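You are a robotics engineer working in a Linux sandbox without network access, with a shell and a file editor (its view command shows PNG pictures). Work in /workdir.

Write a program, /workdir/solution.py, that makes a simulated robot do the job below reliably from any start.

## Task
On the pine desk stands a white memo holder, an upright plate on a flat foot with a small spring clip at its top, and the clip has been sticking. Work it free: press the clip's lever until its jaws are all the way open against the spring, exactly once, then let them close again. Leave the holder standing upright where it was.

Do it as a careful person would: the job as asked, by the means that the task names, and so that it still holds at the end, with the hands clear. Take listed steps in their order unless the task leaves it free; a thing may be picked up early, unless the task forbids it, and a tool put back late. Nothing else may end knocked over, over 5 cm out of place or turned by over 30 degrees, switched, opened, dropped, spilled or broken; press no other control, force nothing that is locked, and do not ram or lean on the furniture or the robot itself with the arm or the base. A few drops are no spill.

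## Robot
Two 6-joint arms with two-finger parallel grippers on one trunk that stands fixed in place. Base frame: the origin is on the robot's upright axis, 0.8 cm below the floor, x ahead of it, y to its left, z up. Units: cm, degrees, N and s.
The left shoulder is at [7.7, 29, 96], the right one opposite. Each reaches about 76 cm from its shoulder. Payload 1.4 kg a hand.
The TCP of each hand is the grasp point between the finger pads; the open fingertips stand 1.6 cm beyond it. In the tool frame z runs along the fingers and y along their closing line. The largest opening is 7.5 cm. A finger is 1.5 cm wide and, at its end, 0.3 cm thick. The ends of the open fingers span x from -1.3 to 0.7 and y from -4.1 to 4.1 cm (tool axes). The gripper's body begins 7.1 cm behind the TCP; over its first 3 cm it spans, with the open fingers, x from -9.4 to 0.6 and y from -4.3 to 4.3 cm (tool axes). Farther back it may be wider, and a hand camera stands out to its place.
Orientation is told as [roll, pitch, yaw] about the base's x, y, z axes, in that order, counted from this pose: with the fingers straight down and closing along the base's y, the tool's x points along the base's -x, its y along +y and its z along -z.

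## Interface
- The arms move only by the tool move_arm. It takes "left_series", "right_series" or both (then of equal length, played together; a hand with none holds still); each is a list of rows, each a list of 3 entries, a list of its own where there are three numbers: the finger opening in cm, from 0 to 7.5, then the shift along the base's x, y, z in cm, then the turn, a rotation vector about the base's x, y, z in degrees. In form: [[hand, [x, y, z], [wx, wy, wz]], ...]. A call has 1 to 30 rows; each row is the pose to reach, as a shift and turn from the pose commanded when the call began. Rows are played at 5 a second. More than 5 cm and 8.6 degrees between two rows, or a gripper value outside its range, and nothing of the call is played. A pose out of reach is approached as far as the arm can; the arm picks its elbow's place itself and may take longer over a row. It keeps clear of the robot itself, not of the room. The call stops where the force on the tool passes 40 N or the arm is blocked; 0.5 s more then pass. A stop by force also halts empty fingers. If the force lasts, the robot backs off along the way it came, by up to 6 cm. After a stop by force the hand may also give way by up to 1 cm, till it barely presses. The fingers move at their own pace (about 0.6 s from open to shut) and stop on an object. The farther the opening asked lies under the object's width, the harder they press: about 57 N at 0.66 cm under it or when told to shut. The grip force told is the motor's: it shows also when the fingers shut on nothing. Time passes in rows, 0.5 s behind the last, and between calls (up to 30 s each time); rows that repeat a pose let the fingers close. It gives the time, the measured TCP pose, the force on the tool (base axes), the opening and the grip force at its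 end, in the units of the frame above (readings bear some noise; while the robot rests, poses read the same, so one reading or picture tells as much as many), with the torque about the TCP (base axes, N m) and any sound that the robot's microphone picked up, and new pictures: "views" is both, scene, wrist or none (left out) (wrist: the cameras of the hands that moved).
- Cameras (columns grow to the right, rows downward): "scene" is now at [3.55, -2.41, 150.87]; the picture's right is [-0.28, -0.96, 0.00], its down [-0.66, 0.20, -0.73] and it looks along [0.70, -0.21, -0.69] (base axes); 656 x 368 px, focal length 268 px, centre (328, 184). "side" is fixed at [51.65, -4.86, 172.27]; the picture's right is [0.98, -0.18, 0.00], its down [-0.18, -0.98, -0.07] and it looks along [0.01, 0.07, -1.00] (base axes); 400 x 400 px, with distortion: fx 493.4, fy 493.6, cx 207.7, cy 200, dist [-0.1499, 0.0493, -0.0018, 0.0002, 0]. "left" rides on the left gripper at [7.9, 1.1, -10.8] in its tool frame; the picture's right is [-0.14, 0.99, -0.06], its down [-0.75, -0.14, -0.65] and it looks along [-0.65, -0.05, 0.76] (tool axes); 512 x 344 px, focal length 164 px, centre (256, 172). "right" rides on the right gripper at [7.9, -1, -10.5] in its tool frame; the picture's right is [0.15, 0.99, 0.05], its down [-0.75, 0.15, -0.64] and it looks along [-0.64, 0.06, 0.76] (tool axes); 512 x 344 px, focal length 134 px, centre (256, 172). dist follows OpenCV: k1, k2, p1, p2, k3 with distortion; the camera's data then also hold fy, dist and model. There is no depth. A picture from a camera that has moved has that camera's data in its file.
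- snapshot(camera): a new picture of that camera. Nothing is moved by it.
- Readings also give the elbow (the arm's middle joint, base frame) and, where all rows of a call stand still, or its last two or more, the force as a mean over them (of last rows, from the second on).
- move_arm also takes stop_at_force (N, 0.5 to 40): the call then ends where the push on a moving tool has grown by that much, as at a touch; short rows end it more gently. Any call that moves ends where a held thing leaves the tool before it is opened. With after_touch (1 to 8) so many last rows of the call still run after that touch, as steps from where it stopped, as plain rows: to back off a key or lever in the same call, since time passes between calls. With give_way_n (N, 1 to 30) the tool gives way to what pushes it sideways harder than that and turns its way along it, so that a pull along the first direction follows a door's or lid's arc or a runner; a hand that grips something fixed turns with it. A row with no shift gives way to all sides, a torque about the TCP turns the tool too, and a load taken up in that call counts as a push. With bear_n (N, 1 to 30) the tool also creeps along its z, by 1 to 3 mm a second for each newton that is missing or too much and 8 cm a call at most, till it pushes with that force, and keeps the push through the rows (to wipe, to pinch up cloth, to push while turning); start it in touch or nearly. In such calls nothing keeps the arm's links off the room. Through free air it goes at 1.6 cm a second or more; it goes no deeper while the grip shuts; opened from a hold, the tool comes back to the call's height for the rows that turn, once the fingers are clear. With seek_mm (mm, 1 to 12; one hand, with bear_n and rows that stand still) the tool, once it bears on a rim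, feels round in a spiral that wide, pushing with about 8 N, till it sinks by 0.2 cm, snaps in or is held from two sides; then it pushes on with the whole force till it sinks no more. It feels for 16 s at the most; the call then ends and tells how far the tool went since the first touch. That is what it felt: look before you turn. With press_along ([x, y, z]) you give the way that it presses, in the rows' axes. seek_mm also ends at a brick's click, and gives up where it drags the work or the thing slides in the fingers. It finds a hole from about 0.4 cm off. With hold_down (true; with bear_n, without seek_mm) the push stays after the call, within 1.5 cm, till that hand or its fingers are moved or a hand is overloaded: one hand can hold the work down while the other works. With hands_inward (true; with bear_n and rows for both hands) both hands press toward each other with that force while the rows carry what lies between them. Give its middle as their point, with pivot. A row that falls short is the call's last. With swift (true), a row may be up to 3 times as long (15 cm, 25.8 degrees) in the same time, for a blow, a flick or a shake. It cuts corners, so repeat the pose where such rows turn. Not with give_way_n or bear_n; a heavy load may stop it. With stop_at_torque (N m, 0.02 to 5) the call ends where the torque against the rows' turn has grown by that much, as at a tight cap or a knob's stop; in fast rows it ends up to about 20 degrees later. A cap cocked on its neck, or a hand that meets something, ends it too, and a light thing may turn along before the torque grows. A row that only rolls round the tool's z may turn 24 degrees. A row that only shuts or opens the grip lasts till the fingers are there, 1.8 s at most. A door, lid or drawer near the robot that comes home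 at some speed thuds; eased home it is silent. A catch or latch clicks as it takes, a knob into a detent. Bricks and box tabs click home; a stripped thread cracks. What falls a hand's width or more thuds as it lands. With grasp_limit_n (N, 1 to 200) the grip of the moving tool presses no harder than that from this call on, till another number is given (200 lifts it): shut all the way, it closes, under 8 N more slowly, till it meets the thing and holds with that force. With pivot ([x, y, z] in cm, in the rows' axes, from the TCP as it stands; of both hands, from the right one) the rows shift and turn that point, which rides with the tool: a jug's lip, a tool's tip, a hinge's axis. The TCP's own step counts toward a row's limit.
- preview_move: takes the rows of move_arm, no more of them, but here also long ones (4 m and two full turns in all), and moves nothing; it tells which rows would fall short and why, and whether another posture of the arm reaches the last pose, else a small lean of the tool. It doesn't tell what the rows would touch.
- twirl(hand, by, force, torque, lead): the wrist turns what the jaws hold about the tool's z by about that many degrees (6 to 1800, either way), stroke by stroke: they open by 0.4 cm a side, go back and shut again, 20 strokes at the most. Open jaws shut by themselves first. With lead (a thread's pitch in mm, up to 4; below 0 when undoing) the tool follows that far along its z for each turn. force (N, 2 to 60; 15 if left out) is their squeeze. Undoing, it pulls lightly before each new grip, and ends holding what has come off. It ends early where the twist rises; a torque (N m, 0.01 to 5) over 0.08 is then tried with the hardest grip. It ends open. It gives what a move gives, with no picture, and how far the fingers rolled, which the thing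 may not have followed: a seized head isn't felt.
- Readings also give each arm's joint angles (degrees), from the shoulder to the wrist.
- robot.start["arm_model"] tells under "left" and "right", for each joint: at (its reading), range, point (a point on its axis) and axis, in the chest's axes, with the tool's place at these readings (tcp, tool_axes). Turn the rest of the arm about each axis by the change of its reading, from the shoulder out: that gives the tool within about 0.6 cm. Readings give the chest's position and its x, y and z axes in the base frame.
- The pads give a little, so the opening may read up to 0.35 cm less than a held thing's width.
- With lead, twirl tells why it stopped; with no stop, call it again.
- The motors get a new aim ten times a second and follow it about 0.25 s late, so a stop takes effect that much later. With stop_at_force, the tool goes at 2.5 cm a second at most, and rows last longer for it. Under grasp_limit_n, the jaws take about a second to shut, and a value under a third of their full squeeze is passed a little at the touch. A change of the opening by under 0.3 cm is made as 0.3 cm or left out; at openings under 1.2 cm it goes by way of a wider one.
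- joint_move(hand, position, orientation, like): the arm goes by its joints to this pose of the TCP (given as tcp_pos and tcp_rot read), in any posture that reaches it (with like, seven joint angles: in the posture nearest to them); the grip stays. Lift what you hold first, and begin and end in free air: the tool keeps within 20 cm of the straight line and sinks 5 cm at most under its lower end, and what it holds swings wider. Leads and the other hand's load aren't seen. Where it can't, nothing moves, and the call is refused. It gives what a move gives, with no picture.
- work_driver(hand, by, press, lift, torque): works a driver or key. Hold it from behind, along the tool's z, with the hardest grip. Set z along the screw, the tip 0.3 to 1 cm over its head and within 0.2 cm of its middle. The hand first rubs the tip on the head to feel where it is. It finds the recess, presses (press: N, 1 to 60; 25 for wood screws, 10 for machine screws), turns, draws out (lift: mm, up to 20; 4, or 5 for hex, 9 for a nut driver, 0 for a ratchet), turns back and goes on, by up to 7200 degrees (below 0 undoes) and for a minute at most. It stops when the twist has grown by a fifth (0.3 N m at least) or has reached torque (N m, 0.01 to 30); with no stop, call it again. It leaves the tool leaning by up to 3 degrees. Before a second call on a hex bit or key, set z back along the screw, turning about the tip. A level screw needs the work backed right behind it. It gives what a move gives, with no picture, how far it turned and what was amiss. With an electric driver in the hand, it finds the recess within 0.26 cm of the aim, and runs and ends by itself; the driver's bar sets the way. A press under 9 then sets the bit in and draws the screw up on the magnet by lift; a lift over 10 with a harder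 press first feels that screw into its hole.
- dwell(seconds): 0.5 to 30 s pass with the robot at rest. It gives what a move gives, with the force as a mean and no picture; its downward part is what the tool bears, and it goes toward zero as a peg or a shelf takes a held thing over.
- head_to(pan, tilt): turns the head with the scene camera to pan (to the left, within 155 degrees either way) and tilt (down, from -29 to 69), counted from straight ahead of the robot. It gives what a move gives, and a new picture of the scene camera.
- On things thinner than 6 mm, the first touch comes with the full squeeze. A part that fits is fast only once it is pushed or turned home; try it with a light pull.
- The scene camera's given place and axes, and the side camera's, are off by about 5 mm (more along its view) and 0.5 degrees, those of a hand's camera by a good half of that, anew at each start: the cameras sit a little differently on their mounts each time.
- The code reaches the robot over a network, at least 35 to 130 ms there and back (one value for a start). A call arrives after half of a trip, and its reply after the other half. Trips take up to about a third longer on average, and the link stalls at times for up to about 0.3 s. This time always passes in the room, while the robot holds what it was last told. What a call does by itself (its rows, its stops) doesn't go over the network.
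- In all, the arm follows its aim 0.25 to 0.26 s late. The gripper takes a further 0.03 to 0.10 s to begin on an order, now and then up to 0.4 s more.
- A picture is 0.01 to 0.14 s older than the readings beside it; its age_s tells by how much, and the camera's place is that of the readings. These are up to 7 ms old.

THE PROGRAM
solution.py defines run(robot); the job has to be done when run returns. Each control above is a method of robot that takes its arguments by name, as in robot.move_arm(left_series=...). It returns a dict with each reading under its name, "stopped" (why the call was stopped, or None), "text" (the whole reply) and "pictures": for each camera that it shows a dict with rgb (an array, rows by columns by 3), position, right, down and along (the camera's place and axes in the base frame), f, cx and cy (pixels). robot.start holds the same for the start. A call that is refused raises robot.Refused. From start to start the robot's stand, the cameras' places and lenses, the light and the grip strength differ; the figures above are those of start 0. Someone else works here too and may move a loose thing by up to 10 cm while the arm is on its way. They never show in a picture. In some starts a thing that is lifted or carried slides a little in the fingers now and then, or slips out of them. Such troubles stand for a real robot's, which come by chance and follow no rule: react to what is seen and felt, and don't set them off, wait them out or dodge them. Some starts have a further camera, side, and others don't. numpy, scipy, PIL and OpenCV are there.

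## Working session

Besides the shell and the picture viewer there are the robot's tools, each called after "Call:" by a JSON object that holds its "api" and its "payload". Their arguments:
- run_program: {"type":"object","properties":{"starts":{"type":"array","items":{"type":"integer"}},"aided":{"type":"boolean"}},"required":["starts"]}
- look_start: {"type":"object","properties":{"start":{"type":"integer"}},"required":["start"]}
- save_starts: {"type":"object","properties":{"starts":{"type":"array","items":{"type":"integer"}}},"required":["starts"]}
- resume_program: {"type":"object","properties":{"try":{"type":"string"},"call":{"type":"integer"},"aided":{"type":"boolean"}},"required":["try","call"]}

Start 0 reads:
time_s: 0.0
left_tcp_pos: [30.37, 13.61, 100.22]
left_tcp_rot: [-0.1, 0.0, -0.2]
left_contact_force: [-0.4, 0.5, -0.9]
left_torque: [0.0, -0.03, 0.01]
left_grip_width: 7.5
left_grasp_force: 0.0
left_joint angles: [29.6, 13.1, 0.0, 84.8, 82.0, 89.9, 29.5]
left_elbow: [13.0, 26.0, 121.71]
right_tcp_pos: [25.89, -8.73, 100.23]
right_tcp_rot: [0.1, -0.3, 0.1]
right_contact_force: [-0.8, -0.8, 0.7]
right_torque: [0.0, -0.01, 0.0]
right_grip_width: 7.5
right_grasp_force: 0.2
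right_joint angles: [41.3, 11.0, 0.0, 87.3, 81.3, 90.1, 41.1]
right_elbow: [11.29, -25.31, 121.91]
chest position: [0.01, -0.01, 95.99]
chest axes: [[1.0, 0.0, 0.0], [0.0, 1.0, 0.0], [0.0, 0.0, 1.0]]
head pan, tilt: [-16.5, 43.5]
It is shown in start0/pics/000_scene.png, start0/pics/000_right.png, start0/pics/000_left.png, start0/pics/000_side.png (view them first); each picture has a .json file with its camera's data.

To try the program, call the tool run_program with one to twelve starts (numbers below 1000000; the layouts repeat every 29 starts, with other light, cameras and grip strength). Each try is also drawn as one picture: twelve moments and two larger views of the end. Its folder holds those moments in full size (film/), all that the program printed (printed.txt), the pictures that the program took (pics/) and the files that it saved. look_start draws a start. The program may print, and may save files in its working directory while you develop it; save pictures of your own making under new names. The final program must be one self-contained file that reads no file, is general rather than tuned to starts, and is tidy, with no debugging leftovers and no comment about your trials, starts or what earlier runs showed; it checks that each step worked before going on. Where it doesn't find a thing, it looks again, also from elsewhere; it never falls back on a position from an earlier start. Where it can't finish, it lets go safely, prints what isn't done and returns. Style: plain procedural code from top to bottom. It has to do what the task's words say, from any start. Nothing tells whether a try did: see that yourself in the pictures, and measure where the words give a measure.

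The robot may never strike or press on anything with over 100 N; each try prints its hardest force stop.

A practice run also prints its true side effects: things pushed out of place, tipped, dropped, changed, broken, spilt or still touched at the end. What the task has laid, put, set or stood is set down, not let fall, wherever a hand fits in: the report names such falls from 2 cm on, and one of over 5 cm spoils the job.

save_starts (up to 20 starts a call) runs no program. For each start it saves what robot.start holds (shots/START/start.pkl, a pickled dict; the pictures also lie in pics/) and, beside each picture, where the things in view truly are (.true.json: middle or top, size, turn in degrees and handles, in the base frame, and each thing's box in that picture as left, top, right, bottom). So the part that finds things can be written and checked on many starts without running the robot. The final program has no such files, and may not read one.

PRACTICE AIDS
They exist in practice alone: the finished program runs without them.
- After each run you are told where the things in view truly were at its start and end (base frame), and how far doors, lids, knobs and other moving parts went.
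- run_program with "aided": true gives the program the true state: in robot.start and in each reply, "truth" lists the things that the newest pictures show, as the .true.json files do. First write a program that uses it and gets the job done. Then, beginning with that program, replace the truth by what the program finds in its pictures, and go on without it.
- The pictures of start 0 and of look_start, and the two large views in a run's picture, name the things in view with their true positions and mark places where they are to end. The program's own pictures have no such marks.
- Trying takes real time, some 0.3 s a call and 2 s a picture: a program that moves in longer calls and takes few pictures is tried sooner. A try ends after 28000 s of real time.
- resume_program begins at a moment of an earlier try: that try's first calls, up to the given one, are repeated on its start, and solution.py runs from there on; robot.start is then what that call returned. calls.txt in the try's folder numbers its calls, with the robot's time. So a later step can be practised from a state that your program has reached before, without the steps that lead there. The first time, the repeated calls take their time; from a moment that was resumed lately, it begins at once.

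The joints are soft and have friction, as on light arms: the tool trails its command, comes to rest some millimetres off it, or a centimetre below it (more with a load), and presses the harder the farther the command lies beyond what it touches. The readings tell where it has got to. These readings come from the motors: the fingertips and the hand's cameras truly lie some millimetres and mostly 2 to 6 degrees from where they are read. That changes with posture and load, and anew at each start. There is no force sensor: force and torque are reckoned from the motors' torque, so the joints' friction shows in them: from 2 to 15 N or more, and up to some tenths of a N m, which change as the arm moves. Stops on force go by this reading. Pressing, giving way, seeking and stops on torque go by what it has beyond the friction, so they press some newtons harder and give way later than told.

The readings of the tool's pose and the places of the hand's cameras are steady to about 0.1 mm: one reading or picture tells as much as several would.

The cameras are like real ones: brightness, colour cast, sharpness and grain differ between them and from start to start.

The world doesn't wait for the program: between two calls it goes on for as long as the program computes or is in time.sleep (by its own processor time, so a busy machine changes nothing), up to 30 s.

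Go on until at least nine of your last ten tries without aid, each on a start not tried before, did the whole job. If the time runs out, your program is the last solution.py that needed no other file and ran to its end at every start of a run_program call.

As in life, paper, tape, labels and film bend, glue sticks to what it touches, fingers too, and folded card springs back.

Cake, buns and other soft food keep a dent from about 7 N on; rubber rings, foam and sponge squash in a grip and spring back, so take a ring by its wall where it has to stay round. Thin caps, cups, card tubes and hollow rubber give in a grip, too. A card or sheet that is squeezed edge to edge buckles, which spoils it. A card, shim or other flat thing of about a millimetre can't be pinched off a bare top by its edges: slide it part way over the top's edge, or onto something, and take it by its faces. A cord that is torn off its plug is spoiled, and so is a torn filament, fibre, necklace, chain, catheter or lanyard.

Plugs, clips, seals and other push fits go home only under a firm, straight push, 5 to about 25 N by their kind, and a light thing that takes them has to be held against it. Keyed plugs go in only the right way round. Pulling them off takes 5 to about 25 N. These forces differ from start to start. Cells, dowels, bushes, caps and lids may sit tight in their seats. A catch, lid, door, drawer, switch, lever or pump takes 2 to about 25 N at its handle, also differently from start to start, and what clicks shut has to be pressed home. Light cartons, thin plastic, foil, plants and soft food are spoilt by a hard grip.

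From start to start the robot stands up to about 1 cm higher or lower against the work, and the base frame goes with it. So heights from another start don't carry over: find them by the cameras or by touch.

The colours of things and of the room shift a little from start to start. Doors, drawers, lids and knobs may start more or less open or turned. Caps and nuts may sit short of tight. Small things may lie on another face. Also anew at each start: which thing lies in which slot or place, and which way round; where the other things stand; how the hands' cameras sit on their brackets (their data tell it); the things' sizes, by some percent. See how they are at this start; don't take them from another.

```bash
cd /workdir; ls -laR . | head -50; cat start0/pics/*.json
```

```text
.:
total 16
drwxr-xr-x  4 agent agent 4096 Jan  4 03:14 .
drwxr-xr-x 22 root  root  4096 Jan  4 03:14 ..
drwxr-xr-x  2 agent agent 4096 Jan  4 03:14 pics
drwxr-xr-x  3 agent agent 4096 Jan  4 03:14 start0

./pics:
total 8
drwxr-xr-x 2 agent agent 4096 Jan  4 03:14 .
drwxr-xr-x 4 agent agent 4096 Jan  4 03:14 ..

./start0:
total 12
drwxr-xr-x 3 agent agent 4096 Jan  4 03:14 .
drwxr-xr-x 4 agent agent 4096 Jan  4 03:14 ..
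drwxr-xr-x 2 agent agent 4096 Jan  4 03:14 pics

./start0/pics:
total 1124
drwxr-xr-x 2 agent agent   4096 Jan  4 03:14 .
drwxr-xr-x 3 agent agent   4096 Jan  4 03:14 ..
-rw-r--r-- 1 agent agent    197 Jan  1  1970 000_left.json
-rw-r--r-- 1 agent agent 285299 Jan  1  1970 000_left.png
-rw-r--r-- 1 agent agent    196 Jan  1  1970 000_right.json
-rw-r--r-- 1 agent agent 264228 Jan  1  1970 000_right.png
-rw-r--r-- 1 agent agent    196 Jan  1  1970 000_scene.json
-rw-r--r-- 1 agent agent 346255 Jan  1  1970 000_scene.png
-rw-r--r-- 1 agent agent    274 Jan  1  1970 000_side.json
-rw-r--r-- 1 agent agent 221787 Jan  1  1970 000_side.png
{"position": [22.38, 14.66, 111.06], "right": [0.1424, 0.9882, 0.0555], "down": [0.7489, -0.1443, 0.6468], "along": [0.6472, -0.0506, -0.7607], "f": 163.9, "cx": 256.0, "cy": 172.0, "age_s": 0.084}{"position": [17.99, -9.65, 110.7], "right": [-0.1491, 0.9875, -0.0522], "down": [0.7463, 0.1471, 0.6491], "along": [0.6486, 0.0578, -0.7589], "f": 134.5, "cx": 256.0, "cy": 172.0, "age_s": 0.074}{"position": [3.55, -2.41, 150.87], "right": [-0.2837, -0.9589, 0.0], "down": [-0.6604, 0.1954, -0.7251], "along": [0.6953, -0.2057, -0.6887], "f": 267.7, "cx": 328.0, "cy": 184.0, "age_s": 0.074}{"position": [51.65, -4.86, 172.27], "right": [0.9841, -0.1777, 0.0], "down": [-0.1772, -0.9817, -0.0701], "along": [0.0125, 0.069, -0.9975], "f": 493.4, "cx": 207.7, "cy": 200.0, "fy": 493.6, "dist": [-0.1499, 0.0493, -0.0018, 0.0002, 0], "model": "radial", "age_s": 0.088}
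```

View /workdir/start0/pics/000_scene.png

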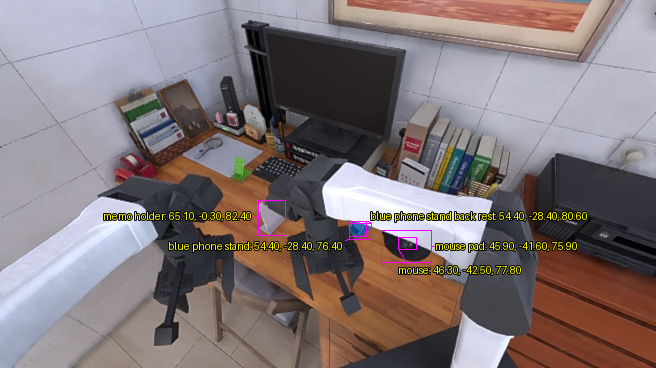

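View /workdir/start0/pics/000_right.png

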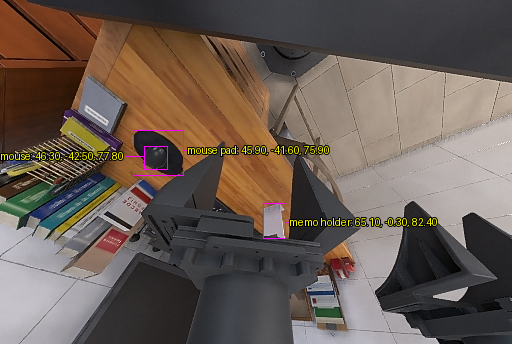

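View /workdir/start0/pics/000_left.png

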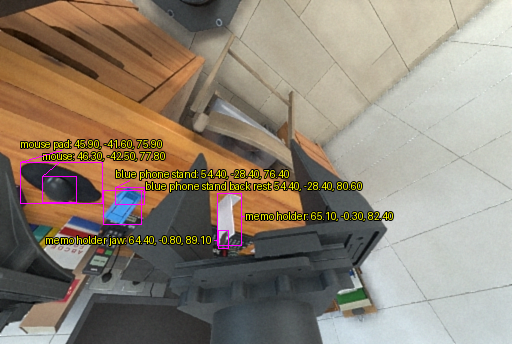

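View /workdir/start0/pics/000_side.png

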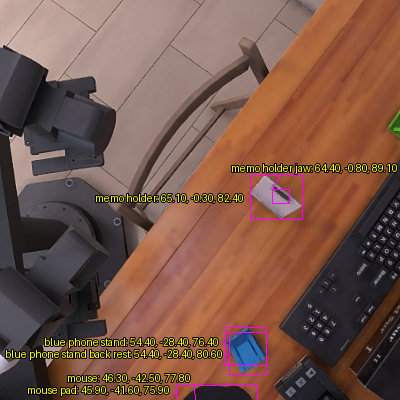

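Call:
{"api": "save_starts", "payload": {"starts": [0,1,2,3,4,5,6,7,8,9,10,11,12,13,14,15,16,17,18,19]}}

```text
shots/0: start.pkl, pics/000_scene.true.json, pics/000_right.true.json, pics/000_left.true.json, pics/000_side.true.json
shots/1: start.pkl, pics/000_scene.true.json, pics/000_right.true.json, pics/000_left.true.json, pics/000_side.true.json
shots/2: start.pkl, pics/000_scene.true.json, pics/000_right.true.json, pics/000_left.true.json, pics/000_side.true.json
shots/3: start.pkl, pics/000_scene.true.json, pics/000_right.true.json, pics/000_left.true.json, pics/000_side.true.json
shots/4: start.pkl, pics/000_scene.true.json, pics/000_right.true.json, pics/000_left.true.json, pics/000_side.true.json
shots/5: start.pkl, pics/000_scene.true.json, pics/000_right.true.json, pics/000_left.true.json, pics/000_side.true.json
shots/6: start.pkl, pics/000_scene.true.json, pics/000_right.true.json, pics/000_left.true.json, pics/000_side.true.json
shots/7: start.pkl, pics/000_scene.true.json, pics/000_right.true.json, pics/000_left.true.json, pics/000_side.true.json
shots/8: start.pkl, pics/000_scene.true.json, pics/000_right.true.json, pics/000_left.true.json, pics/000_side.true.json
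shots/9: start.pkl, pics/000_scene.true.json, pics/000_right.true.json, pics/000_left.true.json, pics/000_side.true.json
shots/10: start.pkl, pics/000_scene.true.json, pics/000_right.true.json, pics/000_left.true.json, pics/000_side.true.json
shots/11: start.pkl, pics/000_scene.true.json, pics/000_right.true.json, pics/000_left.true.json, pics/000_side.true.json
shots/12: start.pkl, pics/000_scene.true.json, pics/000_right.true.json, pics/000_left.true.json, pics/000_side.true.json
shots/13: start.pkl, pics/000_scene.true.json, pics/000_right.true.json, pics/000_left.true.json, pics/000_side.true.json
shots/14: start.pkl, pics/000_scene.true.json, pics/000_right.true.json, pics/000_left.true.json, pics/000_side.true.json
shots/15: start.pkl, pics/000_scene.true.json, pics/000_right.true.json, pics/000_left.true.json, pics/000_side.true.json
shots/16: start.pkl, pics/000_scene.true.json, pics/000_right.true.json, pics/000_left.true.json, pics/000_side.true.json
shots/17: start.pkl, pics/000_scene.true.json, pics/000_right.true.json, pics/000_left.true.json, pics/000_side.true.json
shots/18: start.pkl, pics/000_scene.true.json, pics/000_right.true.json, pics/000_left.true.json, pics/000_side.true.json
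shots/19: start.pkl, pics/000_scene.true.json, pics/000_right.true.json, pics/000_left.true.json, pics/000_side.true.json
```

```bash
cd /workdir; ls shots shots/0 shots/0/pics; cat shots/0/pics/*.true.json; nproc; free -g; python -c "import cv2,scipy,numpy,sys;print(cv2.__version__,scipy.__version__,numpy.__version__,sys.version)"; pip list 2>/dev/null | head -50
```

```text
shots:
0
1
10
11
12
13
14
15
16
17
18
19
2
3
4
5
6
7
8
9

shots/0:
pics
start.pkl

shots/0/pics:
000_left.json
000_left.png
000_left.true.json
000_right.json
000_right.png
000_right.true.json
000_scene.json
000_scene.png
000_scene.true.json
000_side.json
000_side.png
000_side.true.json
{"time_s": 0.0, "things": [{"name": "memo holder jaw", "centre": [64.4, -0.8, 89.1], "moves": "turns", "axis": [-0.65, 0.76, 0.0], "pivot": [64.5, -0.8, 88.6], "now": -0.0, "shut_open": [0.0, 25.0], "box": [218, 230, 228, 248]}, {"name": "blue phone stand back rest", "centre": [54.4, -28.4, 80.6], "handles": [[55.0, -29.6, 83.3]], "moves": "turns", "axis": [0.92, 0.4, 0.0], "pivot": [53.6, -26.5, 76.5], "now": 27.0, "shut_open": [10.0, 84.0], "box": [103, 190, 141, 224]}, {"name": "blue phone stand", "centre": [54.4, -28.4, 76.4], "size": [5.2, 6.8, 1.4], "yaw": -157.0, "tilt": 0, "foot_top_z": [75.8, 77.1], "box": [115, 187, 144, 204]}, {"name": "memo holder", "centre": [65.1, -0.3, 82.4], "size": [8.0, 4.7, 13.3], "yaw": -50.0, "tilt": 0, "foot_top_z": [75.8, 89.0], "box": [217, 193, 241, 245]}, {"name": "mouse", "centre": [46.3, -42.5, 77.8], "size": [6.2, 10.2, 3.4], "yaw": -126.0, "tilt": 0, "foot_top_z": [76.1, 79.5], "box": [42, 176, 76, 202]}, {"name": "mouse pad", "centre": [45.9, -41.6, 75.9], "size": [17.2, 15.1, 0.4], "yaw": -151.0, "tilt": 0, "foot_top_z": [75.8, 76.1], "box": [20, 162, 102, 203]}]}{"time_s":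 0.0, "things": [{"name": "memo holder jaw", "centre": [64.4, -0.8, 89.1], "moves": "turns", "axis": [-0.65, 0.76, 0.0], "pivot": [64.5, -0.8, 88.6], "now": -0.0, "shut_open": [0.0, 25.0]}, {"name": "blue phone stand back rest", "centre": [54.4, -28.4, 80.6], "handles": [[55.0, -29.6, 83.3]], "moves": "turns", "axis": [0.92, 0.4, 0.0], "pivot": [53.6, -26.5, 76.5], "now": 27.0, "shut_open": [10.0, 84.0]}, {"name": "blue phone stand", "centre": [54.4, -28.4, 76.4], "size": [5.2, 6.8, 1.4], "yaw": -157.0, "tilt": 0, "foot_top_z": [75.8, 77.1]}, {"name": "memo holder", "centre": [65.1, -0.3, 82.4], "size": [8.0, 4.7, 13.3], "yaw": -50.0, "tilt": 0, "foot_top_z": [75.8, 89.0], "box": [263, 203, 285, 238]}, {"name": "mouse", "centre": [46.3, -42.5, 77.8], "size": [6.2, 10.2, 3.4], "yaw": -126.0, "tilt": 0, "foot_top_z": [76.1, 79.5], "box": [144, 146, 167, 169]}, {"name": "mouse pad", "centre": [45.9, -41.6, 75.9], "size": [17.2, 15.1, 0.4], "yaw": -151.0, "tilt": 0, "foot_top_z": [75.8, 76.1], "box": [133, 130, 183, 175]}]}{"time_s": 0.0, "things": [{"name": "memo holder jaw", "centre": [64.4, -0.8, 89.1], "moves": "turns", "axis": [-0.65, 0.76, 0.0], "pivot": [64.5, -0.8, 88.6], "now": -0.0, "shut_open": [0.0, 25.0]}, {"name": "blue phone stand back rest", "centre": [54.4, -28.4, 80.6], "handles": [[55.0, -29.6, 83.3]], "moves": "turns", "axis": [0.92, 0.4, 0.0], "pivot": [53.6, -26.5, 76.5], "now": 27.0, "shut_open": [10.0, 84.0], "box": [349, 221, 366, 236]}, {"name": "blue phone stand", "centre": [54.4, -28.4, 76.4], "size": [5.2, 6.8, 1.4], "yaw": -157.0, "tilt": 0, "foot_top_z": [75.8, 77.1], "box": [349, 223, 371, 239]}, {"name": "memo holder", "centre": [65.1, -0.3, 82.4], "size": [8.0, 4.7, 13.3], "yaw": -50.0, "tilt": 0, "foot_top_z": [75.8, 89.0], "box": [258, 200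, 285, 235]}, {"name": "mouse", "centre": [46.3, -42.5, 77.8], "size": [6.2, 10.2, 3.4], "yaw": -126.0, "tilt": 0, "foot_top_z": [76.1, 79.5], "box": [398, 237, 416, 249]}, {"name": "mouse pad", "centre": [45.9, -41.6, 75.9], "size": [17.2, 15.1, 0.4], "yaw": -151.0, "tilt": 0, "foot_top_z": [75.8, 76.1], "box": [381, 230, 431, 262]}]}{"time_s": 0.0, "things": [{"name": "memo holder jaw", "centre": [64.4, -0.8, 89.1], "moves": "turns", "axis": [-0.65, 0.76, 0.0], "pivot": [64.5, -0.8, 88.6], "now": -0.0, "shut_open": [0.0, 25.0], "box": [272, 189, 289, 203]}, {"name": "blue phone stand back rest", "centre": [54.4, -28.4, 80.6], "handles": [[55.0, -29.6, 83.3]], "moves": "turns", "axis": [0.92, 0.4, 0.0], "pivot": [53.6, -26.5, 76.5], "now": 27.0, "shut_open": [10.0, 84.0], "box": [229, 332, 266, 374]}, {"name": "blue phone stand", "centre": [54.4, -28.4, 76.4], "size": [5.2, 6.8, 1.4], "yaw": -157.0, "tilt": 0, "foot_top_z": [75.8, 77.1], "box": [225, 327, 266, 365]}, {"name": "memo holder", "centre": [65.1, -0.3, 82.4], "size": [8.0, 4.7, 13.3], "yaw": -50.0, "tilt": 0, "foot_top_z": [75.8, 89.0], "box": [250, 175, 302, 219]}, {"name": "mouse", "centre": [46.3, -42.5, 77.8], "size": [6.2, 10.2, 3.4], "yaw": -126.0, "tilt": 0, "foot_top_z": [76.1, 79.5], "box": [197, 409, 222, 413]}, {"name": "mouse pad", "centre": [45.9, -41.6, 75.9], "size": [17.2, 15.1, 0.4], "yaw": -151.0, "tilt": 0, "foot_top_z": [75.8, 76.1], "box": [176, 385, 257, 412]}]}2
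               total        used        free      shared  buff/cache   available
Mem:               3           0           3           0           0           3
Swap:              0           0           0
4.12.0 1.16.1 2.3.5 3.13.15 (main, Aug  5 2026, 12:25:43) [GCC 15.3.0]
```

```bash
cd /workdir; cat > summ.py <<'E'
import pickle,json,glob,os
import numpy as np
for s in sorted(int(x) for x in os.listdir('shots')):
    st=pickle.load(open(f'shots/{s}/start.pkl','rb'))
    th={}
    vis=[]
    for f in sorted(glob.glob(f'shots/{s}/pics/*.true.json')):
        for t in json.load(open(f))['things']:
            th[t['name']]=t
            if t['name']=='memo holder' and 'box' in t: vis.append(f.split('_')[-1].split('.')[0])
    h=th.get('memo holder');j=th.get('memo holder jaw')
    print(s,list(st['pictures']),vis,h and (h['centre'],h['size'],h['yaw'],h['foot_top_z']),j and (j['centre'],j['axis'],j['pivot'],j['shut_open']), st['head pan, tilt'] if 'head pan, tilt' in st else '')
st=pickle.load(open(f'shots/0/start.pkl','rb'))
for k,v in st.items():
    if k!='pictures': print(k,v)
print({k:(v if k!='rgb' else v.shape) for k,v in st['pictures']['side'].items()})
E
python summ.py
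```

```text
0 ['scene', 'right', 'left', 'side'] ['left', 'right', 'scene', 'side'] ([65.1, -0.3, 82.4], [8.0, 4.7, 13.3], -50.0, [75.8, 89.0]) ([64.4, -0.8, 89.1], [-0.65, 0.76, 0.0], [64.5, -0.8, 88.6], [0.0, 25.0]) [-16.5, 43.5]
1 ['scene', 'right', 'left', 'side'] [] None ([69.0, 1.1, 89.5], [-0.99, -0.13, 0.0], [69.0, 1.2, 89.0], [0.0, 25.0]) [-21.4, 53.6]
2 ['scene', 'right', 'left', 'side'] ['left', 'right', 'scene', 'side'] ([67.1, 1.8, 82.0], [8.5, 5.0, 14.1], -60.0, [74.9, 89.0]) ([66.3, 1.3, 89.1], [-0.51, 0.86, 0.0], [66.3, 1.3, 88.6], [0.0, 25.0]) [10.9, 53.6]
3 ['scene', 'right', 'left', 'side'] ['left', 'right', 'scene', 'side'] ([67.5, 10.9, 81.9], [8.0, 4.7, 13.2], -79.0, [75.3, 88.5]) ([66.7, 10.7, 88.5], [-0.2, 0.98, 0.0], [66.7, 10.7, 88.1], [0.0, 25.0]) [6.9, 42.4]
4 ['scene', 'right', 'left', 'side'] [] None ([70.0, 10.4, 87.2], [-0.94, -0.34, 0.0], [70.0, 10.5, 86.8], [0.0, 25.0]) [24.1, 43.8]
5 ['scene', 'right', 'left', 'side'] ['left', 'right', 'scene', 'side'] ([68.5, -3.0, 82.1], [7.9, 4.7, 13.1], 11.0, [75.6, 88.7]) ([68.7, -3.9, 88.7], [-0.98, -0.18, 0.0], [68.7, -3.8, 88.3], [0.0, 25.0]) [-12.6, 39.5]
6 ['scene', 'right', 'left', 'side'] ['left', 'right', 'scene', 'side'] ([69.2, 6.2, 82.2], [8.7, 5.1, 14.4], -64.0, [75.0, 89.4]) ([68.4, 5.8, 89.5], [-0.44, 0.9, 0.0], [68.5, 5.8, 89.0], [0.0, 25.0]) [-19.1, 43.5]
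7 ['scene', 'right', 'left', 'side'] ['left', 'right', 'scene', 'side'] ([65.8, 2.6, 82.6], [8.7, 5.1, 14.3], -30.0, [75.4, 89.8]) ([65.3, 1.8, 89.8], [-0.87, 0.5, 0.0], [65.3, 1.9, 89.3], [0.0, 25.0]) [25.7, 38.8]
8 ['scene', 'right', 'left', 'side'] ['left', 'right', 'scene', 'side'] ([67.9, 14.9, 82.1], [9.0, 5.3, 14.8], -19.0, [74.7, 89.5]) ([67.6, 14.0, 89.6], [-0.95, 0.32, 0.0], [67.6, 14.1, 89.0], [0.0, 25.0]) [37.9, 42.5]
9 ['scene', 'right', 'left', 'side'] ['left', 'right', 'scene', 'side'] ([69.6, 3.3, 82.1], [8.6, 5.1, 14.3], -75.0, [75.0, 89.2]) ([68.6, 3.1, 89.3], [-0.25, 0.97, 0.0], [68.7, 3.1, 88.8], [0.0, 25.0]) [15.6, 56.7]
10 ['scene', 'right', 'left', 'side'] [] None ([68.7, -3.9, 89.6], [-0.67, 0.75, 0.0], [68.7, -3.9, 89.1], [0.0, 25.0]) [-8.7, 35.6]
11 ['scene', 'right', 'left', 'side'] ['left', 'right', 'scene', 'side'] ([65.2, 9.8, 82.0], [8.2, 4.8, 13.6], 6.0, [75.2, 88.8]) ([65.3, 8.9, 88.8], [-0.99, -0.11, 0.0], [65.3, 9.0, 88.4], [0.0, 25.0]) [-9.0, 40.3]
12 ['scene', 'right', 'left', 'side'] [] None ([69.2, 2.3, 87.9], [0.02, 1.0, 0.0], [69.2, 2.3, 87.4], [0.0, 25.0]) [-5.8, 38.2]
13 ['scene', 'right', 'left', 'side'] ['left', 'right', 'scene', 'side'] ([64.7, 8.3, 82.5], [8.2, 4.8, 13.5], -41.0, [75.8, 89.2]) ([64.1, 7.6, 89.3], [-0.75, 0.66, 0.0], [64.2, 7.7, 88.8], [0.0, 25.0]) [24.9, 50.7]
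14 ['scene', 'right', 'left', 'side'] [] None ([75.2, -1.6, 87.7], [-0.42, 0.91, 0.0], [75.2, -1.6, 87.2], [0.0, 25.0]) [26.3, 48.9]
15 ['scene', 'right', 'left', 'side'] ['left', 'right', 'scene', 'side'] ([64.7, 10.7, 81.7], [9.0, 5.3, 14.9], -83.0, [74.3, 89.1]) ([63.7, 10.6, 89.2], [-0.12, 0.99, 0.0], [63.8, 10.6, 88.7], [0.0, 25.0]) [31.7, 46.0]
16 ['scene', 'right', 'left', 'side'] [] None ([68.8, -9.4, 89.7], [-0.38, 0.92, 0.0], [68.9, -9.4, 89.2], [0.0, 25.0]) [-2.2, 30.4]
17 ['scene', 'right', 'left', 'side'] ['left', 'right', 'scene', 'side'] ([64.0, -2.9, 81.6], [8.3, 4.9, 13.7], -99.0, [74.7, 88.4]) ([63.1, -2.8, 88.5], [0.16, 0.99, 0.0], [63.2, -2.8, 88.0], [0.0, 25.0]) [-7.9, 44.1]
18 ['scene', 'right', 'left', 'side'] ['left', 'scene', 'side'] ([66.3, 13.6, 82.1], [9.1, 5.4, 15.1], -73.0, [74.5, 89.6]) ([65.3, 13.3, 89.7], [-0.29, 0.96, 0.0], [65.4, 13.3, 89.1], [0.0, 25.0]) [39.7, 57.1]
19 ['scene', 'right', 'left', 'side'] [] None ([70.8, 6.1, 90.2], [-0.99, 0.14, 0.0], [70.8, 6.1, 89.6], [0.0, 25.0]) [28.5, 58.0]
stopped None
text time_s: 0.0
left_tcp_pos: [30.37, 13.61, 100.22]
left_tcp_rot: [-0.1, 0.0, -0.2]
left_contact_force: [-0.4, 0.5, -0.9]
left_torque: [0.0, -0.03, 0.01]
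left_grip_width: 7.5
left_grasp_force: 0.0
left_joint angles: [29.6, 13.1, 0.0, 84.8, 82.0, 89.9, 29.5]
left_elbow: [13.0, 26.0, 121.71]
right_tcp_pos: [25.89, -8.73, 100.23]
right_tcp_rot: [0.1, -0.3, 0.1]
right_contact_force: [-0.8, -0.8, 0.7]
right_torque: [0.0, -0.01, 0.0]
right_grip_width: 7.5
right_grasp_force: 0.2
right_joint angles: [41.3, 11.0, 0.0, 87.3, 81.3, 90.1, 41.1]
right_elbow: [11.29, -25.31, 121.91]
chest position: [0.01, -0.01, 95.99]
chest axes: [[1.0, 0.0, 0.0], [0.0, 1.0, 0.0], [0.0, 0.0, 1.0]]
head pan, tilt: [-16.5, 43.5]
time_s 0.0
left_tcp_pos [30.37, 13.61, 100.22]
left_tcp_rot [-0.1, 0.0, -0.2]
left_contact_force [-0.4, 0.5, -0.9]
left_torque [0.0, -0.03, 0.01]
left_grip_width 7.5
left_grasp_force 0.0
left_joint angles [29.6, 13.1, 0.0, 84.8, 82.0, 89.9, 29.5]
left_elbow [13.0, 26.0, 121.71]
right_tcp_pos [25.89, -8.73, 100.23]
right_tcp_rot [0.1, -0.3, 0.1]
right_contact_force [-0.8, -0.8, 0.7]
right_torque [0.0, -0.01, 0.0]
right_grip_width 7.5
right_grasp_force 0.2
right_joint angles [41.3, 11.0, 0.0, 87.3, 81.3, 90.1, 41.1]
right_elbow [11.29, -25.31, 121.91]
chest position [0.01, -0.01, 95.99]
chest axes [[1.0, 0.0, 0.0], [0.0, 1.0, 0.0], [0.0, 0.0, 1.0]]
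head pan, tilt [-16.5, 43.5]
arm_model {'left': {'at': [29.64, 13.15, 0.0, 84.81, 81.97, 89.91, 29.45], 'range': [[-148.0, 173.0], [-88.0, 118.0], [0.0, 0.0], [2.0, 175.0], [-88.0, 88.0], [2.0, 178.0], [-118.0, 118.0]], 'point': [[6.0, 30.0, -4.09], [7.74, 29.01, 0.0], [7.74, 29.01, 0.0], [12.96, 26.04, 25.71], [34.77, 13.63, 28.26], [38.21, 11.67, 20.86], [34.78, 13.62, 17.33]], 'axis': [[0.0, 0.0, -1.0], [0.4945, 0.8692, 0.0], [0.0, 0.0, 0.0], [0.4945, 0.8692, 0.0], [0.4945, 0.8692, 0.0], [0.8692, -0.4945, 0.0013], [-0.0003, 0.002, 1.0]], 'slides': [False, False, False, False, False, False, False], 'tcp': [30.38, 13.61, 4.23], 'tool_axes': [[-1.0, 0.0032, -0.0003], [0.0032, 1.0, -0.002], [0.0003, -0.002, -1.0]]}, 'right': {'at': [41.27, 11.05, 0.0, 87.31, 81.35, 90.08, 41.13], 'range': [[-148.0, 173.0], [-88.0, 118.0], [0.0, 0.0], [2.0, 175.0], [-88.0, 88.0], [2.0, 178.0], [-118.0, 118.0]], 'point': [[6.0, -30.0, -4.09], [7.5, -28.68, 0.0], [7.5, -28.68, 0.0], [11.3, -25.34, 25.91], [30.18, -8.78, 28.29], [33.18, -6.15, 20.91], [30.23, -8.75, 17.36]], 'axis': [[0.0, 0.0, 1.0], [-0.6596, 0.7516, 0.0], [0.0, 0.0, 0.0], [-0.6596, 0.7516, 0.0], [-0.6596, 0.7516, 0.0], [-0.7516, -0.6596, -0.0052], [0.0048, 0.0024, -1.0]], 'slides': [False, False, False, False, False, False, False], 'tcp': [25.89, -8.73, 4.24], 'tool_axes': [[-1.0, -0.0023, -0.0048], [-0.0023, 1.0, 0.0024], [0.0048, 0.0024, -1.0]]}}
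{'position': array([ 51.65,  -4.86, 172.27]), 'right': array([ 0.9841, -0.1777,  0.    ]), 'down': array([-0.1772, -0.9817, -0.0701]), 'along': array([ 0.0125,  0.069 , -0.9975]), 'f': 493.4, 'cx': 207.7, 'cy': 200.0, 'fy': 493.6, 'dist': array([-0.1499,  0.0493, -0.0018,  0.0002,  0.    ]), 'model': 'radial', 'age_s': 0.088, 'rgb': (400, 400, 3)}
```

Call:
{"api": "save_starts", "payload": {"starts": [20,21,22,23,24,25,26,27,28]}}

```text
shots/20: start.pkl, pics/000_scene.true.json, pics/000_right.true.json, pics/000_left.true.json, pics/000_side.true.json
shots/21: start.pkl, pics/000_scene.true.json, pics/000_right.true.json, pics/000_left.true.json, pics/000_side.true.json
shots/22: start.pkl, pics/000_scene.true.json, pics/000_right.true.json, pics/000_left.true.json, pics/000_side.true.json
shots/23: start.pkl, pics/000_scene.true.json, pics/000_right.true.json, pics/000_left.true.json, pics/000_side.true.json
shots/24: start.pkl, pics/000_scene.true.json, pics/000_right.true.json, pics/000_left.true.json, pics/000_side.true.json
shots/25: start.pkl, pics/000_scene.true.json, pics/000_right.true.json, pics/000_left.true.json, pics/000_side.true.json
shots/26: start.pkl, pics/000_scene.true.json, pics/000_right.true.json, pics/000_left.true.json, pics/000_side.true.json
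shots/27: start.pkl, pics/000_scene.true.json, pics/000_right.true.json, pics/000_left.true.json, pics/000_side.true.json
shots/28: start.pkl, pics/000_scene.true.json, pics/000_right.true.json, pics/000_left.true.json, pics/000_side.true.json
```

```bash
cd /workdir; cat > summ.py <<'E'
import pickle,json,glob,os
import numpy as np
for s in sorted(int(x) for x in os.listdir('shots')):
    st=pickle.load(open(f'shots/{s}/start.pkl','rb'))
    th={}
    vis=[]
    for f in sorted(glob.glob(f'shots/{s}/pics/*.true.json')):
        for t in json.load(open(f))['things']:
            th[t['name']]=t
            if t['name']=='memo holder' and 'box' in t: vis.append(f.split('_')[-1].split('.')[0])
    h=th.get('memo holder');j=th.get('memo holder jaw')
    print(s,len(st['pictures']),h and (h['centre'],h['size'],h['yaw'],h['foot_top_z']),j and (j['centre'],j['axis'],j['pivot']), [n for n in th if 'memo' not in n or n not in('memo holder','memo holder jaw')], st['left_tcp_pos'],st['right_tcp_pos'])
E
python summ.py; cat shots/1/pics/000_side.true.json
python - <<'E'
import cv2,numpy as np
for k,rng in enumerate([range(0,9),range(9,18),range(18,27)]):
    ims=[cv2.imread(f'/workdir/shots/{s}/pics/000_scene.png') for s in rng]
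    ims=[cv2.resize(i,(656,368)) for i in ims]
    cv2.imwrite(f'/workdir/pics/m_scene{k}.png',np.vstack([np.hstack(ims[i*3:i*3+3]) for i in range(3)]))
E
```

```text
0 4 ([65.1, -0.3, 82.4], [8.0, 4.7, 13.3], -50.0, [75.8, 89.0]) ([64.4, -0.8, 89.1], [-0.65, 0.76, 0.0], [64.5, -0.8, 88.6]) ['blue phone stand back rest', 'blue phone stand', 'mouse', 'mouse pad'] [30.37, 13.61, 100.22] [25.89, -8.73, 100.23]
1 4 None ([69.0, 1.1, 89.5], [-0.99, -0.13, 0.0], [69.0, 1.2, 89.0]) ['blue phone stand back rest'] [25.3, 10.23, 100.54] [25.76, -9.09, 100.69]
2 4 ([67.1, 1.8, 82.0], [8.5, 5.0, 14.1], -60.0, [74.9, 89.0]) ([66.3, 1.3, 89.1], [-0.51, 0.86, 0.0], [66.3, 1.3, 88.6]) ['blue phone stand back rest', 'blue phone stand', 'mouse', 'mouse pad', 'mouse left button', 'mouse right button', 'pine desk right first drawer'] [25.6, 9.72, 100.18] [31.14, -12.12, 100.21]
3 4 ([67.5, 10.9, 81.9], [8.0, 4.7, 13.2], -79.0, [75.3, 88.5]) ([66.7, 10.7, 88.5], [-0.2, 0.98, 0.0], [66.7, 10.7, 88.1]) ['mouse', 'mouse pad', 'blue phone stand back rest', 'mouse left button', 'pine desk right first drawer', 'blue phone stand'] [31.36, 23.83, 99.66] [25.73, -8.95, 99.7]
4 4 None ([70.0, 10.4, 87.2], [-0.94, -0.34, 0.0], [70.0, 10.5, 86.8]) [] [29.59, 15.12, 102.94] [26.34, -7.44, 102.04]
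5 4 ([68.5, -3.0, 82.1], [7.9, 4.7, 13.1], 11.0, [75.6, 88.7]) ([68.7, -3.9, 88.7], [-0.98, -0.18, 0.0], [68.7, -3.8, 88.3]) ['blue phone stand back rest', 'blue phone stand', 'mouse', 'mouse pad'] [26.13, 8.13, 99.87] [30.3, -13.65, 99.84]
6 4 ([69.2, 6.2, 82.2], [8.7, 5.1, 14.4], -64.0, [75.0, 89.4]) ([68.4, 5.8, 89.5], [-0.44, 0.9, 0.0], [68.5, 5.8, 89.0]) [] [30.77, 13.18, 100.66] [25.81, -8.58, 100.59]
7 4 ([65.8, 2.6, 82.6], [8.7, 5.1, 14.3], -30.0, [75.4, 89.8]) ([65.3, 1.8, 89.8], [-0.87, 0.5, 0.0], [65.3, 1.9, 89.3]) ['blue phone stand back rest', 'blue phone stand', 'mouse', 'mouse pad', 'mouse left button', 'mouse right button', 'pine desk right first drawer', 'answering machine page key', 'address book'] [30.17, 14.64, 100.98] [30.48, -13.6, 100.97]
8 4 ([67.9, 14.9, 82.1], [9.0, 5.3, 14.8], -19.0, [74.7, 89.5]) ([67.6, 14.0, 89.6], [-0.95, 0.32, 0.0], [67.6, 14.1, 89.0]) ['blue phone stand back rest', 'blue phone stand'] [31.03, 24.58, 100.66] [26.99, -3.44, 100.73]
9 4 ([69.6, 3.3, 82.1], [8.6, 5.1, 14.3], -75.0, [75.0, 89.2]) ([68.6, 3.1, 89.3], [-0.25, 0.97, 0.0], [68.7, 3.1, 88.8]) ['blue phone stand back rest', 'mouse', 'mouse pad', 'mouse left button', 'blue phone stand', 'mouse right button', 'pine desk right first drawer'] [30.18, 14.66, 100.47] [30.67, -12.41, 100.4]
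10 4 None ([68.7, -3.9, 89.6], [-0.67, 0.75, 0.0], [68.7, -3.9, 89.1]) ['mouse', 'mouse pad', 'blue phone stand back rest', 'mouse left button'] [26.01, 8.45, 100.69] [25.49, -9.89, 100.63]
11 4 ([65.2, 9.8, 82.0], [8.2, 4.8, 13.6], 6.0, [75.2, 88.8]) ([65.3, 8.9, 88.8], [-0.99, -0.11, 0.0], [65.3, 9.0, 88.4]) ['mouse', 'mouse pad', 'blue phone stand back rest', 'mouse left button', 'mouse right button', 'blue phone stand', 'pine desk right first drawer'] [28.85, 16.44, 99.97] [26.26, -7.57, 99.97]
12 4 None ([69.2, 2.3, 87.9], [0.02, 1.0, 0.0], [69.2, 2.3, 87.4]) ['blue phone stand back rest', 'blue phone stand', 'mouse', 'mouse pad', 'pine desk right first drawer'] [29.72, 15.44, 99.15] [30.78, -12.6, 99.04]
13 4 ([64.7, 8.3, 82.5], [8.2, 4.8, 13.5], -41.0, [75.8, 89.2]) ([64.1, 7.6, 89.3], [-0.75, 0.66, 0.0], [64.2, 7.7, 88.8]) ['mouse', 'mouse pad', 'blue phone stand back rest', 'mouse right button', 'mouse left button', 'blue phone stand'] [30.39, 13.83, 100.44] [26.67, -5.13, 100.46]
14 4 None ([75.2, -1.6, 87.7], [-0.42, 0.91, 0.0], [75.2, -1.6, 87.2]) ['mouse', 'mouse pad', 'mouse left button', 'blue phone stand back rest'] [31.05, 12.15, 98.89] [31.0, -13.44, 99.23]
15 4 ([64.7, 10.7, 81.7], [9.0, 5.3, 14.9], -83.0, [74.3, 89.1]) ([63.7, 10.6, 89.2], [-0.12, 0.99, 0.0], [63.8, 10.6, 88.7]) ['mouse left button', 'mouse', 'mouse right button', 'mouse pad', 'blue phone stand back rest'] [31.91, 23.05, 100.34] [26.81, -4.61, 100.36]
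16 4 None ([68.8, -9.4, 89.7], [-0.38, 0.92, 0.0], [68.9, -9.4, 89.2]) ['blue phone stand back rest', 'mouse', 'mouse pad', 'blue phone stand'] [25.9, 8.55, 100.84] [28.42, -17.47, 100.77]
17 4 ([64.0, -2.9, 81.6], [8.3, 4.9, 13.7], -99.0, [74.7, 88.4]) ([63.1, -2.8, 88.5], [0.16, 0.99, 0.0], [63.2, -2.8, 88.0]) ['blue phone stand back rest', 'blue phone stand', 'mouse', 'mouse pad', 'pine desk right first drawer', 'keyboard number pad three key', 'keyboard number pad zero key'] [26.04, 7.84, 99.64] [30.05, -14.25, 99.61]
18 4 ([66.3, 13.6, 82.1], [9.1, 5.4, 15.1], -73.0, [74.5, 89.6]) ([65.3, 13.3, 89.7], [-0.29, 0.96, 0.0], [65.4, 13.3, 89.1]) ['mouse', 'mouse pad', 'blue phone stand back rest', 'mouse right button', 'mouse left button', 'blue phone stand', 'pine desk right first drawer'] [30.27, 24.83, 100.69] [26.31, -7.37, 100.86]
19 4 None ([70.8, 6.1, 90.2], [-0.99, 0.14, 0.0], [70.8, 6.1, 89.6]) [] [30.56, 13.12, 101.4] [25.71, -9.29, 101.29]
20 4 ([69.6, -7.1, 81.6], [8.0, 4.7, 13.2], -68.0, [75.0, 88.2]) ([68.8, -7.5, 88.3], [-0.38, 0.93, 0.0], [68.9, -7.4, 87.8]) ['blue phone stand back rest', 'blue phone stand', 'mouse left button', 'mouse', 'mouse pad', 'mouse right button'] [26.5, 6.32, 99.54] [30.08, -13.73, 99.4]
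21 4 None ([70.8, -3.3, 88.6], [-0.37, 0.93, 0.0], [70.9, -3.3, 88.1]) ['blue phone stand back rest', 'blue phone stand'] [26.19, 7.45, 99.76] [30.12, -14.1, 99.71]
22 4 ([63.8, -1.8, 83.2], [8.9, 5.2, 14.7], 3.0, [75.8, 90.5]) None ['blue phone stand back rest', 'blue phone stand'] [26.24, 7.78, 101.73] [25.63, -9.65, 101.62]
23 4 ([68.4, 14.7, 81.5], [8.5, 5.0, 14.0], 14.0, [74.5, 88.5]) ([68.6, 13.8, 88.6], [-0.97, -0.23, 0.0], [68.6, 13.9, 88.1]) ['mouse', 'mouse pad', 'mouse left button', 'mouse right button', 'blue phone stand back rest', 'blue phone stand', 'pine desk right first drawer'] [32.72, 27.04, 102.31] [26.41, -6.68, 99.8]
24 4 None ([71.8, 6.9, 89.4], [-0.07, 1.0, 0.0], [71.9, 6.9, 88.8]) [] [30.49, 13.09, 100.55] [26.18, -7.68, 100.49]
25 4 None None ['blue phone stand back rest', 'mouse', 'mouse pad', 'mouse left button', 'blue phone stand', 'mouse right button'] [26.9, 5.16, 99.88] [28.19, -17.86, 99.82]
26 4 None ([72.9, -4.4, 89.8], [-0.9, 0.43, 0.0], [72.9, -4.3, 89.3]) ['blue phone stand back rest', 'mouse', 'mouse pad', 'mouse left button'] [26.3, 7.22, 101.1] [30.8, -13.01, 100.88]
27 4 None ([72.1, -2.4, 88.9], [-0.99, -0.15, 0.0], [72.1, -2.4, 88.4]) ['blue phone stand back rest', 'blue phone stand'] [25.56, 9.47, 100.0] [31.09, -12.18, 100.26]
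28 4 None ([69.8, -1.6, 88.6], [-0.48, 0.88, 0.0], [69.9, -1.6, 88.1]) ['blue phone stand back rest', 'blue phone stand', 'mouse', 'mouse pad'] [30.88, 12.56, 99.77] [30.17, -15.12, 102.37]
{"time_s": 0.0, "things": [{"name": "memo holder jaw", "centre": [69.0, 1.1, 89.5], "moves": "turns", "axis": [-0.99, -0.13, 0.0], "pivot": [69.0, 1.2, 89.0], "now": -0.0, "shut_open": [0.0, 25.0], "box": [250, 188, 270, 200]}, {"name": "blue phone stand back rest", "centre": [59.7, -26.7, 79.9], "handles": [[60.8, -27.6, 82.6]], "moves": "turns", "axis": [0.65, 0.76, 0.0], "pivot": [58.1, -25.4, 75.8], "now": 27.0, "shut_open": [10.0, 84.0], "box": [257, 339, 289, 376]}]}
```

View /workdir/pics/m_scene0.png

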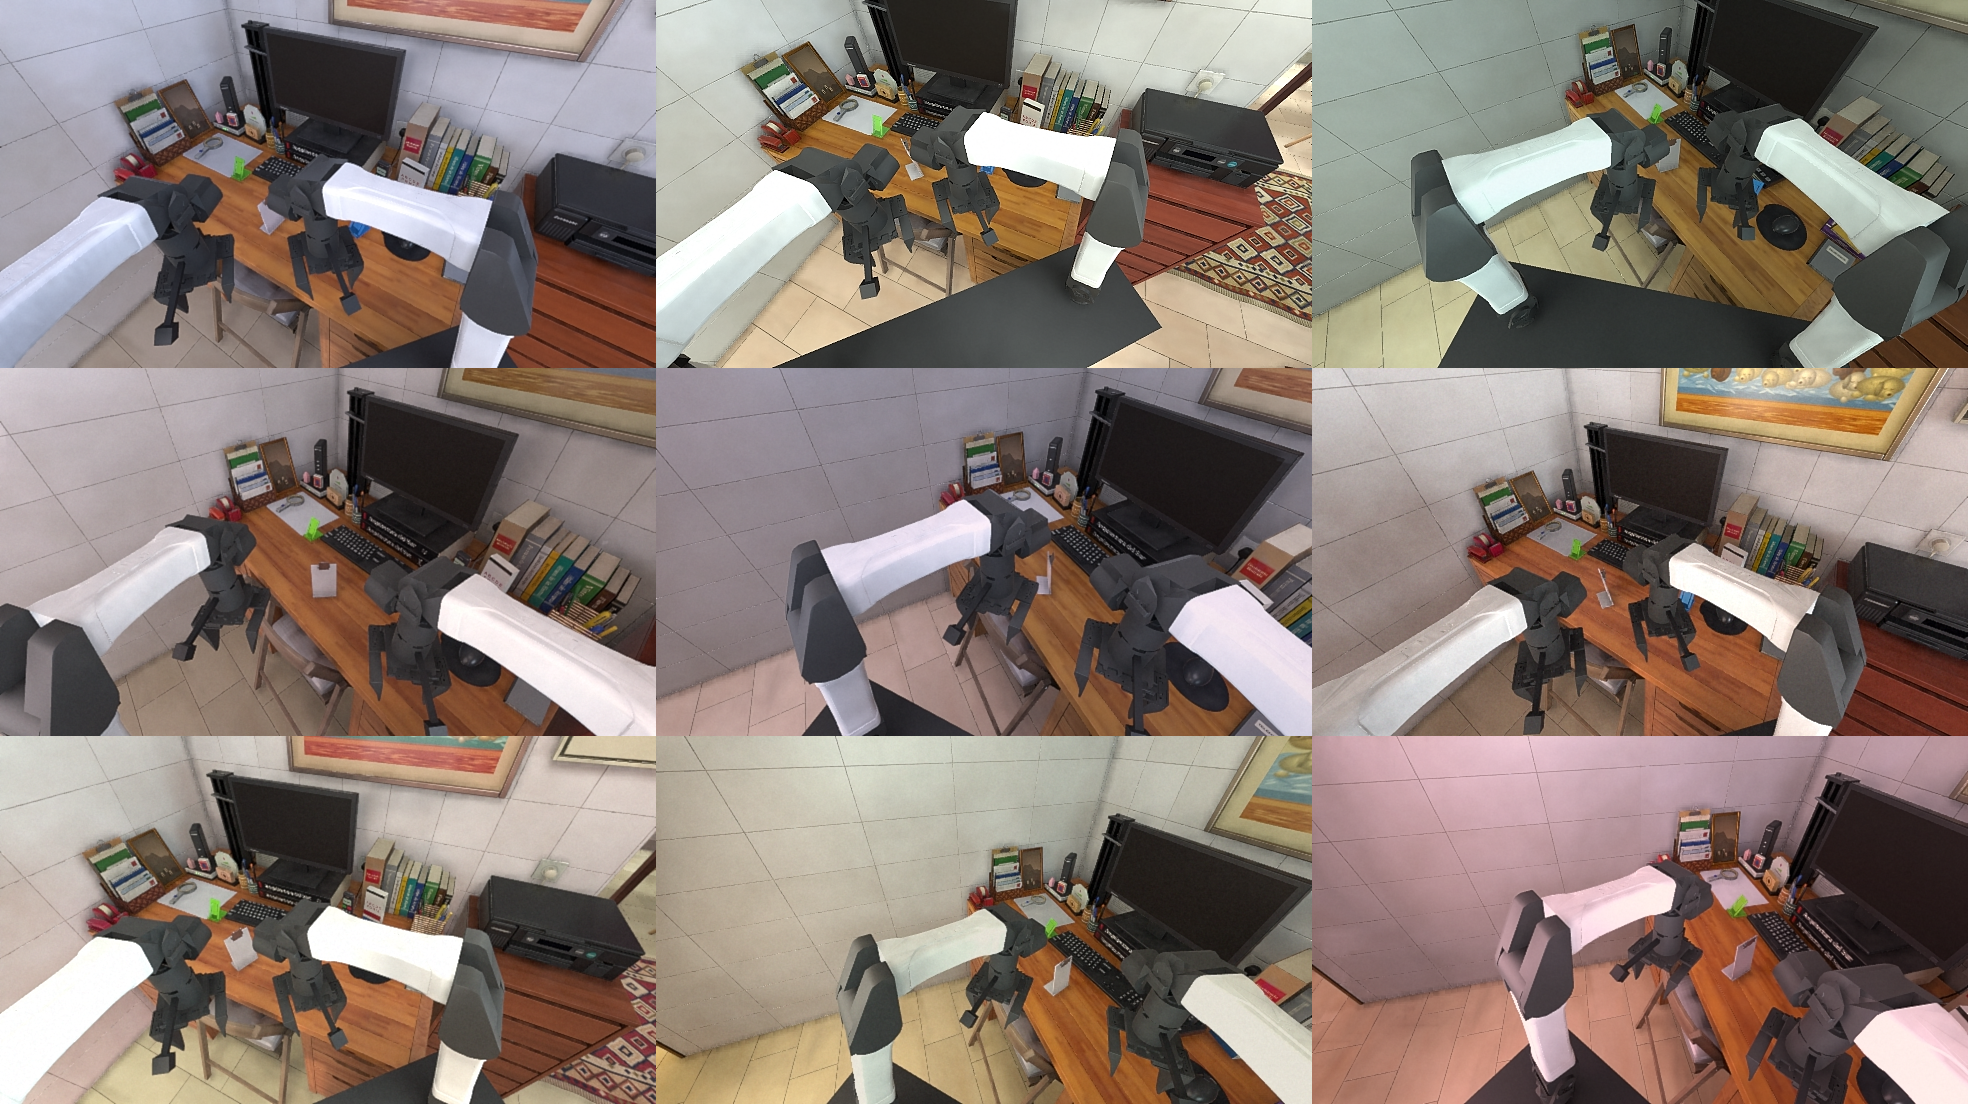

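```bash
cd /workdir; python - <<'E'
import cv2,numpy as np,pickle,json,glob
def truth(s):
    th={}
    for f in sorted(glob.glob(f'shots/{s}/pics/*.true.json')):
        for t in json.load(open(f))['things']: th[t['name']]=t
    return th
def proj(c,P):
    d=np.array(P)-c['position']; x=d@c['right']/(d@c['along']); y=d@c['down']/(d@c['along'])
    return c['cx']+c['f']*x, c['cy']+c['f']*y
for cam,hw in (('scene',32),('side',50)):
    tiles=[]
    for s in range(24):
        st=pickle.load(open(f'shots/{s}/start.pkl','rb')); th=truth(s)
        p=np.array(th['memo holder jaw']['centre'])-[0,0,6] if 'memo holder jaw' in th else np.array(th['memo holder']['centre'])
        c=st['pictures'][cam]; u,v=proj(c,p)
        im=cv2.getRectSubPix(c['rgb'],(2*hw,2*hw),(float(u),float(v)))
        im=cv2.resize(im,(300,300),interpolation=cv2.INTER_CUBIC)[:,:,::-1].copy()
        cv2.putText(im,str(s),(5,20),0,0.7,(0,255,255),2)
        tiles.append(im)
    cv2.imwrite(f'pics/z_{cam}.png',np.vstack([np.hstack(tiles[i*6:i*6+6]) for i in range(4)]))
E
```

```text
(no output)
```

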